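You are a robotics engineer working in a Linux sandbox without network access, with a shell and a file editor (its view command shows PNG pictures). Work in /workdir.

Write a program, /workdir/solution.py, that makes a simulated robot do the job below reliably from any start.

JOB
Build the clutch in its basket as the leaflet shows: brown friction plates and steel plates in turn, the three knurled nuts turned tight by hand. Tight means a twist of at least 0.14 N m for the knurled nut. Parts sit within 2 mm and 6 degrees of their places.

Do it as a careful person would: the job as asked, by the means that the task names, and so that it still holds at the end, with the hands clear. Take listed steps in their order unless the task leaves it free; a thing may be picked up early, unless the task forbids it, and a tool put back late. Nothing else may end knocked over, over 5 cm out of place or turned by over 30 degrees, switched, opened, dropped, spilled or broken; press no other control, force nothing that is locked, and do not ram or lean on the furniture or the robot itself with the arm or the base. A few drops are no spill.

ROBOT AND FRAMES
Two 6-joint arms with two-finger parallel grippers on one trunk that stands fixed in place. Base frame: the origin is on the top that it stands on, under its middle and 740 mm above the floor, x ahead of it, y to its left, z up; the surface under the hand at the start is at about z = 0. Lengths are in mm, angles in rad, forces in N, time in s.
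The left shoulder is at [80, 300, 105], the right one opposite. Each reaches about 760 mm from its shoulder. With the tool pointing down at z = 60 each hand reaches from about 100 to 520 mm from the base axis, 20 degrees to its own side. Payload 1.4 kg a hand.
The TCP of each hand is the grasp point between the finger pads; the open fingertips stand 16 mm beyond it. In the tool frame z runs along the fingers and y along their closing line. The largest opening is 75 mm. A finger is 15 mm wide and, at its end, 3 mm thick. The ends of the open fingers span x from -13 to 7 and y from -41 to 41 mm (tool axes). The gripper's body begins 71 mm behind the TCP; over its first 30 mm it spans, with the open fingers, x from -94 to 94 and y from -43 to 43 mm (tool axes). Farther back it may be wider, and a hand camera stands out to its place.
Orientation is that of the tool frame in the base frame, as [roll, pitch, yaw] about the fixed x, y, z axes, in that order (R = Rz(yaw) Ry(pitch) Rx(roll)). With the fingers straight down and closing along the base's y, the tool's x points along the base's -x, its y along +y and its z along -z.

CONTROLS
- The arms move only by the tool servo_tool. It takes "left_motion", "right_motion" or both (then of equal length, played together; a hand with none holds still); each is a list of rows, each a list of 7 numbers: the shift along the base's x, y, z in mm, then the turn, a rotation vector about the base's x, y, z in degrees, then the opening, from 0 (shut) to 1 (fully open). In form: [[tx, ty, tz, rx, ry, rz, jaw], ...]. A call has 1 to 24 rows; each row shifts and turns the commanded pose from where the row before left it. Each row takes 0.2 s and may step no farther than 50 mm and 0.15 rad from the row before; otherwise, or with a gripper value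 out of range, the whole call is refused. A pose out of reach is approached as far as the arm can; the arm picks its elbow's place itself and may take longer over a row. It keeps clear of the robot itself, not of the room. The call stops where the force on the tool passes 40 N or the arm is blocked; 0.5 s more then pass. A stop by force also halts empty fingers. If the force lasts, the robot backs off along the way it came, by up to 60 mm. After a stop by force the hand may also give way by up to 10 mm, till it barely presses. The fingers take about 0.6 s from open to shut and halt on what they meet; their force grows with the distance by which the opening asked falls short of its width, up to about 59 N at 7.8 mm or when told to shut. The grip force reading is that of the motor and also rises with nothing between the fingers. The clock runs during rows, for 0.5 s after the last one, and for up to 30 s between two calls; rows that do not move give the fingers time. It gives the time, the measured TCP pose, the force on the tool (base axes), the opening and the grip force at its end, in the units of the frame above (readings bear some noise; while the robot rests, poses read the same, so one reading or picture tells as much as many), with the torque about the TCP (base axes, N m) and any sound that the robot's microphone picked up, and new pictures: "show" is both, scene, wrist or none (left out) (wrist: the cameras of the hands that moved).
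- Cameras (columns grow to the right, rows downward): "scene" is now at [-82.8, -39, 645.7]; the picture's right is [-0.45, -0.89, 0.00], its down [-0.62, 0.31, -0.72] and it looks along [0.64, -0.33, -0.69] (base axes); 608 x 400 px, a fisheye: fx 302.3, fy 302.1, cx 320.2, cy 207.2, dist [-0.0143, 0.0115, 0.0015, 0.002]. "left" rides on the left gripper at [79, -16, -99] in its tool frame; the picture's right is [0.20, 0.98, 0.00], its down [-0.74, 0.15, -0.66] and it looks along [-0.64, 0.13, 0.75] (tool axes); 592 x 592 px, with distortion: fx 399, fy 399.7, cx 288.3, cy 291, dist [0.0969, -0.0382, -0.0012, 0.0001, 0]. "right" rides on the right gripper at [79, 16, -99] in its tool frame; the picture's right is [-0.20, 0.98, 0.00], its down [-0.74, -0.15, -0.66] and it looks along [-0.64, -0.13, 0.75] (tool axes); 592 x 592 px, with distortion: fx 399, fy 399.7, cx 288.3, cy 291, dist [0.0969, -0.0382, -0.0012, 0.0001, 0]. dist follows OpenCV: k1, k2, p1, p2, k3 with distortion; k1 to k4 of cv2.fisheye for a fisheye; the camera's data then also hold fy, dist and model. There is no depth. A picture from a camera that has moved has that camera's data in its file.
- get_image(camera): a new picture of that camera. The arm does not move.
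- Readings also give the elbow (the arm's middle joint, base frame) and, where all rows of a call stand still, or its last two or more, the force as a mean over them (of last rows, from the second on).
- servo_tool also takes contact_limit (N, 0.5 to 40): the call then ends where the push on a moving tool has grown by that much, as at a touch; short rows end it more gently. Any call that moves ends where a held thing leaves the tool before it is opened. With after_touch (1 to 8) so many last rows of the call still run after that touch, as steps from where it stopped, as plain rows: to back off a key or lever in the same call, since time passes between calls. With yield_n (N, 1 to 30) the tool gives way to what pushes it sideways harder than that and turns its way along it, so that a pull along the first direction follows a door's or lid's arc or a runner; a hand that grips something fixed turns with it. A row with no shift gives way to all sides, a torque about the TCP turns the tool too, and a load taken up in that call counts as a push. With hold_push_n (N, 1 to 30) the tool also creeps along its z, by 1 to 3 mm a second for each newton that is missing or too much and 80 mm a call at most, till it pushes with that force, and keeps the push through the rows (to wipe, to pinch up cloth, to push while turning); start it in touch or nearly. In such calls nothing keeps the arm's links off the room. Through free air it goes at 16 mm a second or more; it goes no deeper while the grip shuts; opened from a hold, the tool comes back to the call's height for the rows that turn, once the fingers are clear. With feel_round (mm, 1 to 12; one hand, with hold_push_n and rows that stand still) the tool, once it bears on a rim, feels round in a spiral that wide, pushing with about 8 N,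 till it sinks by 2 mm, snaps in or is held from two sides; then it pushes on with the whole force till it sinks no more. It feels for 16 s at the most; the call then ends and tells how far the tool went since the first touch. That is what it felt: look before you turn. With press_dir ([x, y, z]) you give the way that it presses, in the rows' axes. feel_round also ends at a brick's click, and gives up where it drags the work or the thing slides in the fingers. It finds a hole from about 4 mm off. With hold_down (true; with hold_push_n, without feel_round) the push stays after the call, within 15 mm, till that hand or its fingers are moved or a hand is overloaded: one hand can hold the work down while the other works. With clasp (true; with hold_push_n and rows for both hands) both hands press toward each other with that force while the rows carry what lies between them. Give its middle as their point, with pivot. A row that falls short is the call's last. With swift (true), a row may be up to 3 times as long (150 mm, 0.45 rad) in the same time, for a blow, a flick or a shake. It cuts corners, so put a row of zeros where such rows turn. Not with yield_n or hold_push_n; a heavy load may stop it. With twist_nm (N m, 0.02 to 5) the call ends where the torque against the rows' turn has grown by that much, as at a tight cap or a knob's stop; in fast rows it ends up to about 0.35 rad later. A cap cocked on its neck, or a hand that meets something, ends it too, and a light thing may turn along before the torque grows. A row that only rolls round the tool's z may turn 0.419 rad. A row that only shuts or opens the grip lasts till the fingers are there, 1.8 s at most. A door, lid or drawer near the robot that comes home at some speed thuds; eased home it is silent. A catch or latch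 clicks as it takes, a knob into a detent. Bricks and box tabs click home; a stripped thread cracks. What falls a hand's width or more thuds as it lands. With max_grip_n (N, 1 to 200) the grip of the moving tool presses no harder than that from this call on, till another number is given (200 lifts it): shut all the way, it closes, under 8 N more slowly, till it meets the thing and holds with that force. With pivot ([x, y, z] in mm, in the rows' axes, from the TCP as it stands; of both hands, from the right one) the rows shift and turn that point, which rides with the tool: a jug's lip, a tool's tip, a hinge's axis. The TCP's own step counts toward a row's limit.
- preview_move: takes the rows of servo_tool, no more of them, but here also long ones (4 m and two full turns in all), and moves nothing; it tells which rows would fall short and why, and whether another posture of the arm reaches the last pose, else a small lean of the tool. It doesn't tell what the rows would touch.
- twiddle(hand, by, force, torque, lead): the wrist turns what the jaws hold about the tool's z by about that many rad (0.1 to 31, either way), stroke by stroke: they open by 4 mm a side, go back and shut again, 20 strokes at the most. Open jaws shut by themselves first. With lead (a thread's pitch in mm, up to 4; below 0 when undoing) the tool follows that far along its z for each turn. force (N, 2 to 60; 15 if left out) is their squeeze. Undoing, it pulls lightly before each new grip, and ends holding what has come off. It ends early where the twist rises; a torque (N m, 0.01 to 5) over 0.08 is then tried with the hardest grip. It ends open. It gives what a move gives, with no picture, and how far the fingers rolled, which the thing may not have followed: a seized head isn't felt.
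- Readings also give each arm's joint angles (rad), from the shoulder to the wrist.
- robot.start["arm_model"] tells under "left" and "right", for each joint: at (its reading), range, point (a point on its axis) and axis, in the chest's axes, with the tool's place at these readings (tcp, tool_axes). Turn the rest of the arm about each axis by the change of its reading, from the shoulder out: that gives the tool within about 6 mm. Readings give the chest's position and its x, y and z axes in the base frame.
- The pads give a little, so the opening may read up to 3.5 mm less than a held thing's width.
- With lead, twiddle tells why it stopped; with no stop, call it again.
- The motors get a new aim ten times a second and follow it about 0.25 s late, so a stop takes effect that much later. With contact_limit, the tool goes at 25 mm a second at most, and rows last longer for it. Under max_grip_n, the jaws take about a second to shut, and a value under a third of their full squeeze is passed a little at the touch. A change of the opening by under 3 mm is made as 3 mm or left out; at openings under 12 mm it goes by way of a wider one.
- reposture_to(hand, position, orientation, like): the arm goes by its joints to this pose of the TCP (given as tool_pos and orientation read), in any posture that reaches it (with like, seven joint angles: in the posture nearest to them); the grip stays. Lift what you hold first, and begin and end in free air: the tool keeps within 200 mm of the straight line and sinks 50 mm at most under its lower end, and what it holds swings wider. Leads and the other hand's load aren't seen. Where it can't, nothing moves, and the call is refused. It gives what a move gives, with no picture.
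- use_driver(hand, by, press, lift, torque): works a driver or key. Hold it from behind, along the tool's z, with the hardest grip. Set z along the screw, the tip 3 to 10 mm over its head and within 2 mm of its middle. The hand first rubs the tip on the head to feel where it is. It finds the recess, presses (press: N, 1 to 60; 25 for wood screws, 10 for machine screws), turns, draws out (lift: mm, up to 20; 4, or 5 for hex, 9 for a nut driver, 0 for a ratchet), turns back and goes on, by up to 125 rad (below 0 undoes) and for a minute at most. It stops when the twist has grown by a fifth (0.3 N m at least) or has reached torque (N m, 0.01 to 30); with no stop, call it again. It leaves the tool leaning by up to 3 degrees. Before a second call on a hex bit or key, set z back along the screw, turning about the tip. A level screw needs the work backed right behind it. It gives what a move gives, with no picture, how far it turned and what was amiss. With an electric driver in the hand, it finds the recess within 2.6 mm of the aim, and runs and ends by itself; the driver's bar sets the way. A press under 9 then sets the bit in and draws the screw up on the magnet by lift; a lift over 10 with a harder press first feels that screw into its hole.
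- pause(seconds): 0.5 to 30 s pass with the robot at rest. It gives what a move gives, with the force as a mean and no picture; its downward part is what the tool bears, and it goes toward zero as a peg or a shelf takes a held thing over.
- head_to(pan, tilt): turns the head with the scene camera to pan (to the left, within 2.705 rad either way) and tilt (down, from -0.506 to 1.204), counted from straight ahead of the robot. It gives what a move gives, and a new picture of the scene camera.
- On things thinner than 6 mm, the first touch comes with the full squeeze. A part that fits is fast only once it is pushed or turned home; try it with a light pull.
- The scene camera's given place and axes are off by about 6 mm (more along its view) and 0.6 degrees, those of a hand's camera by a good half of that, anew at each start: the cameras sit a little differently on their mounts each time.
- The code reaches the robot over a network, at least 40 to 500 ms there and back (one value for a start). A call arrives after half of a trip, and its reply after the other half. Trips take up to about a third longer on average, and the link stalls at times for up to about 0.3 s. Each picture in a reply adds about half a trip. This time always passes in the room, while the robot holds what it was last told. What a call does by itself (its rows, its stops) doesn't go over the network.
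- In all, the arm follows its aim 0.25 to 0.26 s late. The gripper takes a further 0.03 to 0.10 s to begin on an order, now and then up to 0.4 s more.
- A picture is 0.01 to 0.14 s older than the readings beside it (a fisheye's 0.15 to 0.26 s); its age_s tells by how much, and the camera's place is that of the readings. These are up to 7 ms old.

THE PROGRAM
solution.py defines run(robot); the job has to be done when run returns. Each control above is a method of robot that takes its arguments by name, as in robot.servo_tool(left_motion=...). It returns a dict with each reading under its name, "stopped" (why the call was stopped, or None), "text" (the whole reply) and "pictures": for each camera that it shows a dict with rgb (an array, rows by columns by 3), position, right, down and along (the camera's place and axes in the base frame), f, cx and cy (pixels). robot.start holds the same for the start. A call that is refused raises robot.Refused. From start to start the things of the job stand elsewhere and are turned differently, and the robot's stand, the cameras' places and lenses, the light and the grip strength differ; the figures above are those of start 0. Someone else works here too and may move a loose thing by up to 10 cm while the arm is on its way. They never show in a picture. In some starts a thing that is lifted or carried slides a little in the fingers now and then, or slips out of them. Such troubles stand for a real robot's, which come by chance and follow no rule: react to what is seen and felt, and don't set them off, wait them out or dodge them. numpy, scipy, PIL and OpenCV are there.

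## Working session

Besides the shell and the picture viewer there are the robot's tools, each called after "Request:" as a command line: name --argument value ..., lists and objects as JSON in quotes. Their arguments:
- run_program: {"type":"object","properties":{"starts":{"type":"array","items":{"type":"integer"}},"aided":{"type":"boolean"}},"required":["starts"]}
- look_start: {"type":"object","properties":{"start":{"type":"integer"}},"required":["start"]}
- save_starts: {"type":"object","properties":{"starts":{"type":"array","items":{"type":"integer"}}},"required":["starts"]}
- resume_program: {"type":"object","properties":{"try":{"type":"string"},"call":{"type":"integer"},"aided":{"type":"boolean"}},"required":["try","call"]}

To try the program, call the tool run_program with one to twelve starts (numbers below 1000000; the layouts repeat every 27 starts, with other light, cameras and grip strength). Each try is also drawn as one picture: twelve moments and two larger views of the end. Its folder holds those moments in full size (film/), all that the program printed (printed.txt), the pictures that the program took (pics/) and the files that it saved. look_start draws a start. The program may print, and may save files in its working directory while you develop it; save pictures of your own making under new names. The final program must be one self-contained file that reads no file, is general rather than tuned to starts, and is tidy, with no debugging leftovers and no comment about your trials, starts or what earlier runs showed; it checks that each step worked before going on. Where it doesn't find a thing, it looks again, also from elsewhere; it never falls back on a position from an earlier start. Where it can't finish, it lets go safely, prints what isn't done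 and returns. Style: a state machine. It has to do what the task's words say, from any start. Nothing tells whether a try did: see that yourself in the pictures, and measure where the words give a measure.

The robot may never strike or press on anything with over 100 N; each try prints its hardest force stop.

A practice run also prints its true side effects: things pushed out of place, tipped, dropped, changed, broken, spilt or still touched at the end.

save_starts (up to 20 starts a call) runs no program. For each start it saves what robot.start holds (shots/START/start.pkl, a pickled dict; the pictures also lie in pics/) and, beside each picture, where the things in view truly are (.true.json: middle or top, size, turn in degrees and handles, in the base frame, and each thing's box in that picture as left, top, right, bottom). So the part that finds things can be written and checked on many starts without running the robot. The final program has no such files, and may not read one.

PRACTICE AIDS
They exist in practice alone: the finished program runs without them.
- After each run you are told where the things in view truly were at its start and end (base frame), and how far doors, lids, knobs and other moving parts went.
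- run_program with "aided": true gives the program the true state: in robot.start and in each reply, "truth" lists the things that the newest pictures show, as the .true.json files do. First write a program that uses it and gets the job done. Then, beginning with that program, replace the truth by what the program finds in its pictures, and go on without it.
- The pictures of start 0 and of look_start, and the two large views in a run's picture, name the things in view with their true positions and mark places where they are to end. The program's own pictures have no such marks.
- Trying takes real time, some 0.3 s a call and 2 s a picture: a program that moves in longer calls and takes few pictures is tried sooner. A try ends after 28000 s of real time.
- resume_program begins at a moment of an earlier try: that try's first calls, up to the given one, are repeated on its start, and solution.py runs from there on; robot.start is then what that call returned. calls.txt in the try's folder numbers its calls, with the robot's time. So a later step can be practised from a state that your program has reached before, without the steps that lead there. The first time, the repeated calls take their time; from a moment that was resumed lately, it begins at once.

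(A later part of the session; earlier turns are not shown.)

View /tmp/s435.png

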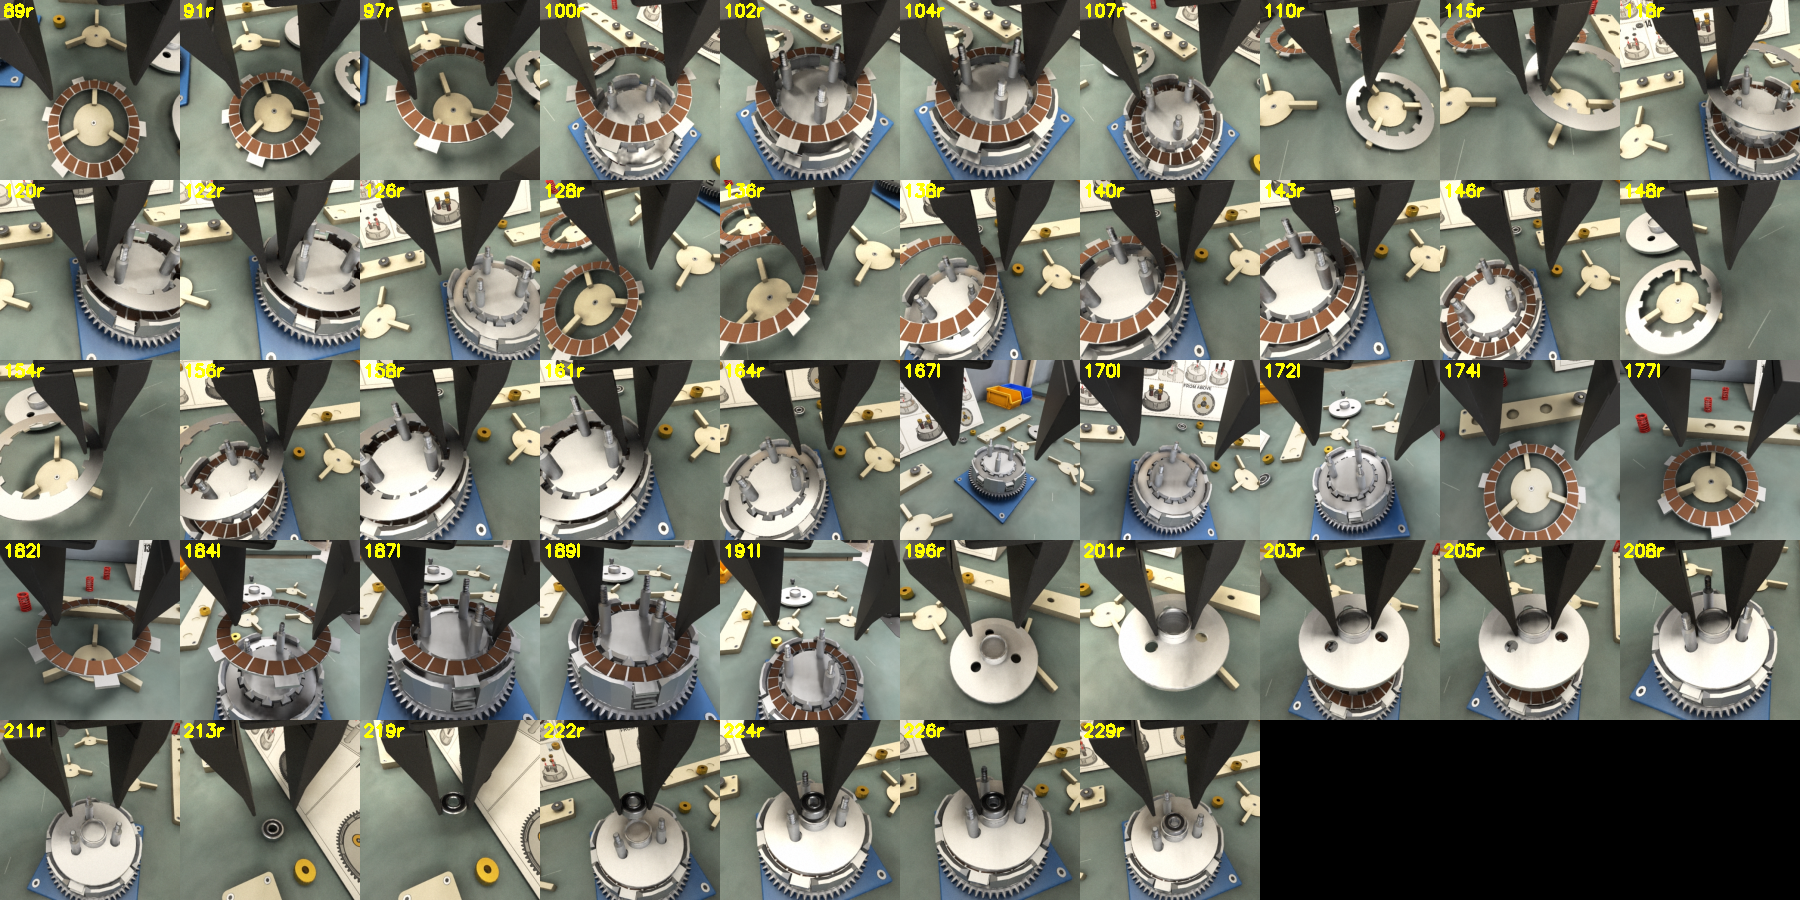

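View /tmp/s434.png

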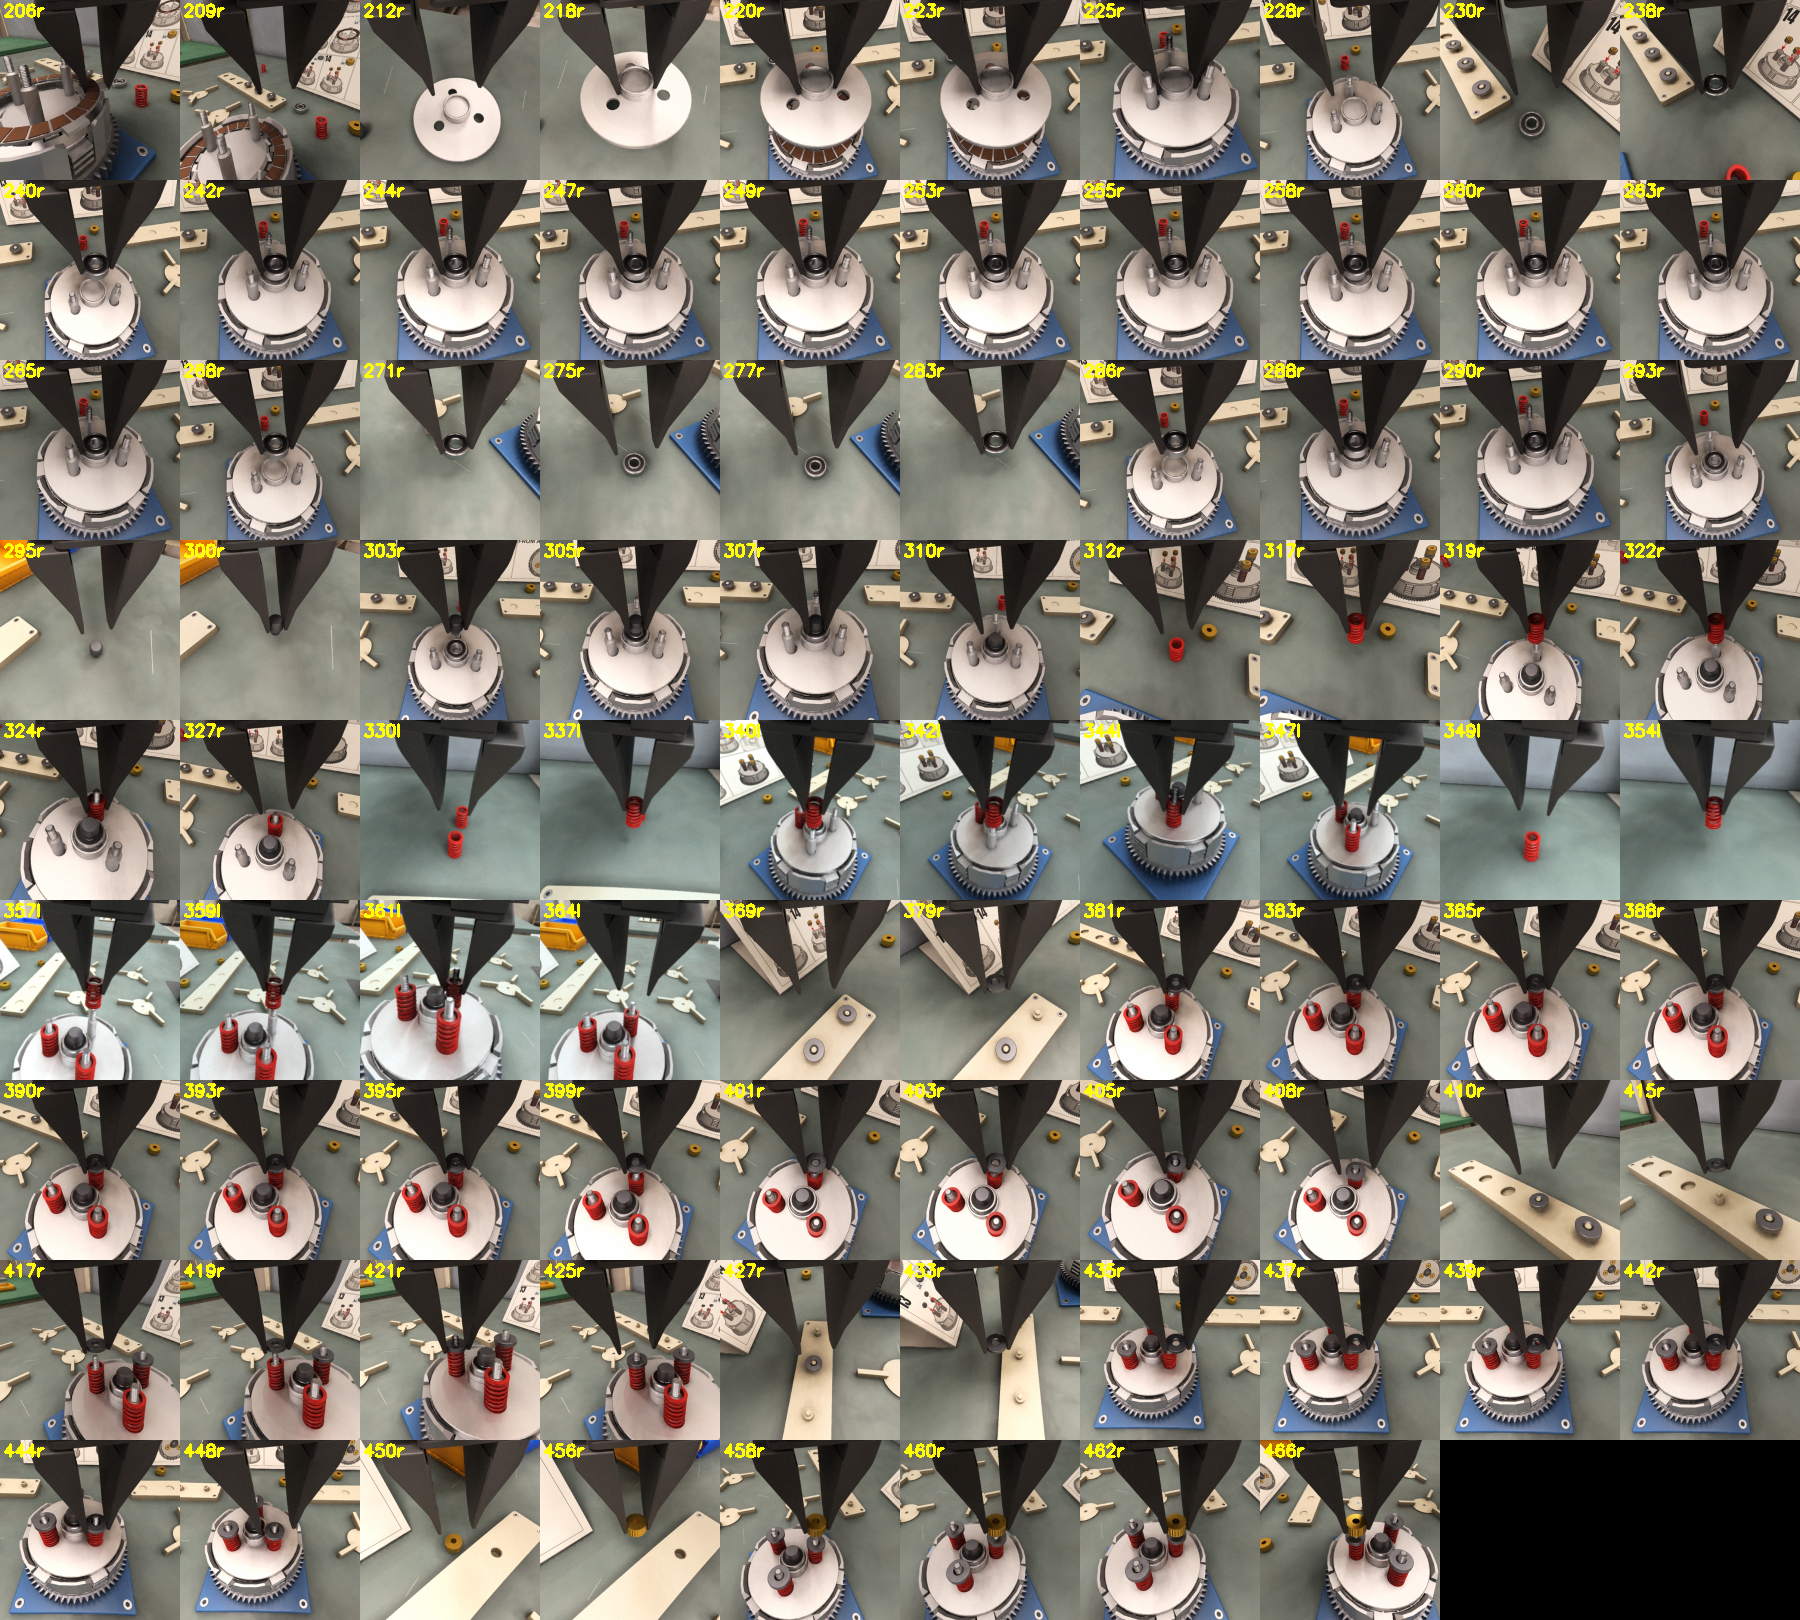

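View /tmp/s436.png

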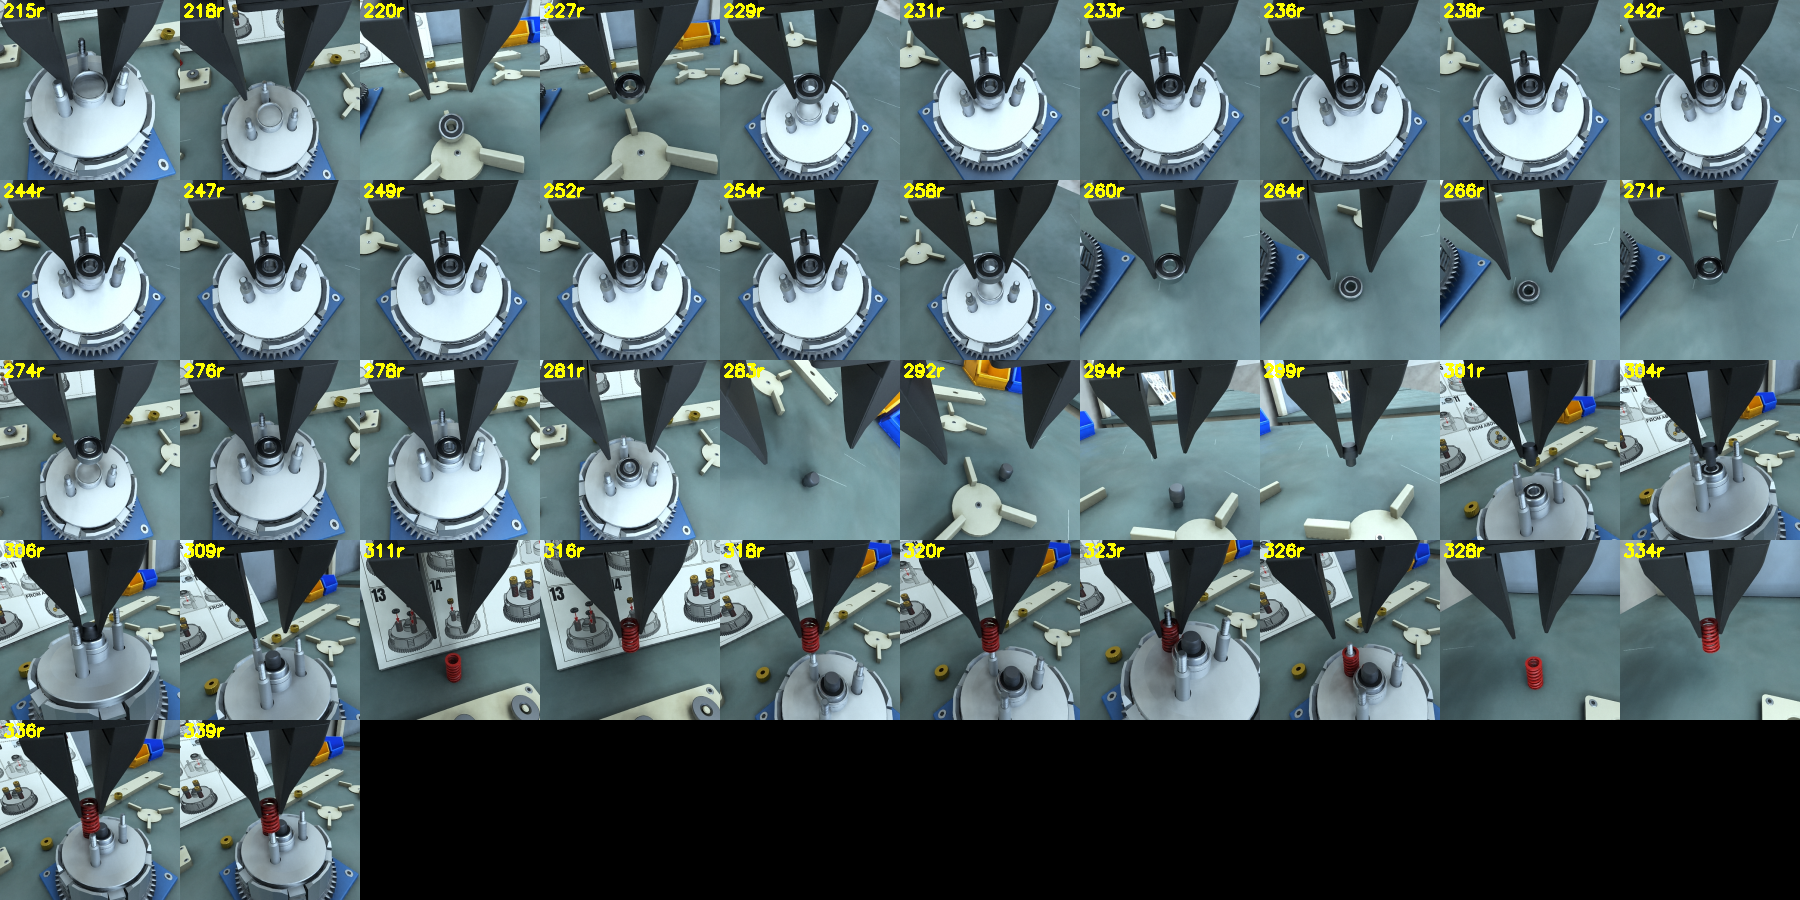

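```bash
cd /workdir; cmp solution.py runs/029_start440/solution.py && cmp solution.py runs/029_start429/solution.py && echo "solution.py is the file that was tried"
```

```text
solution.py is the file that was tried
```

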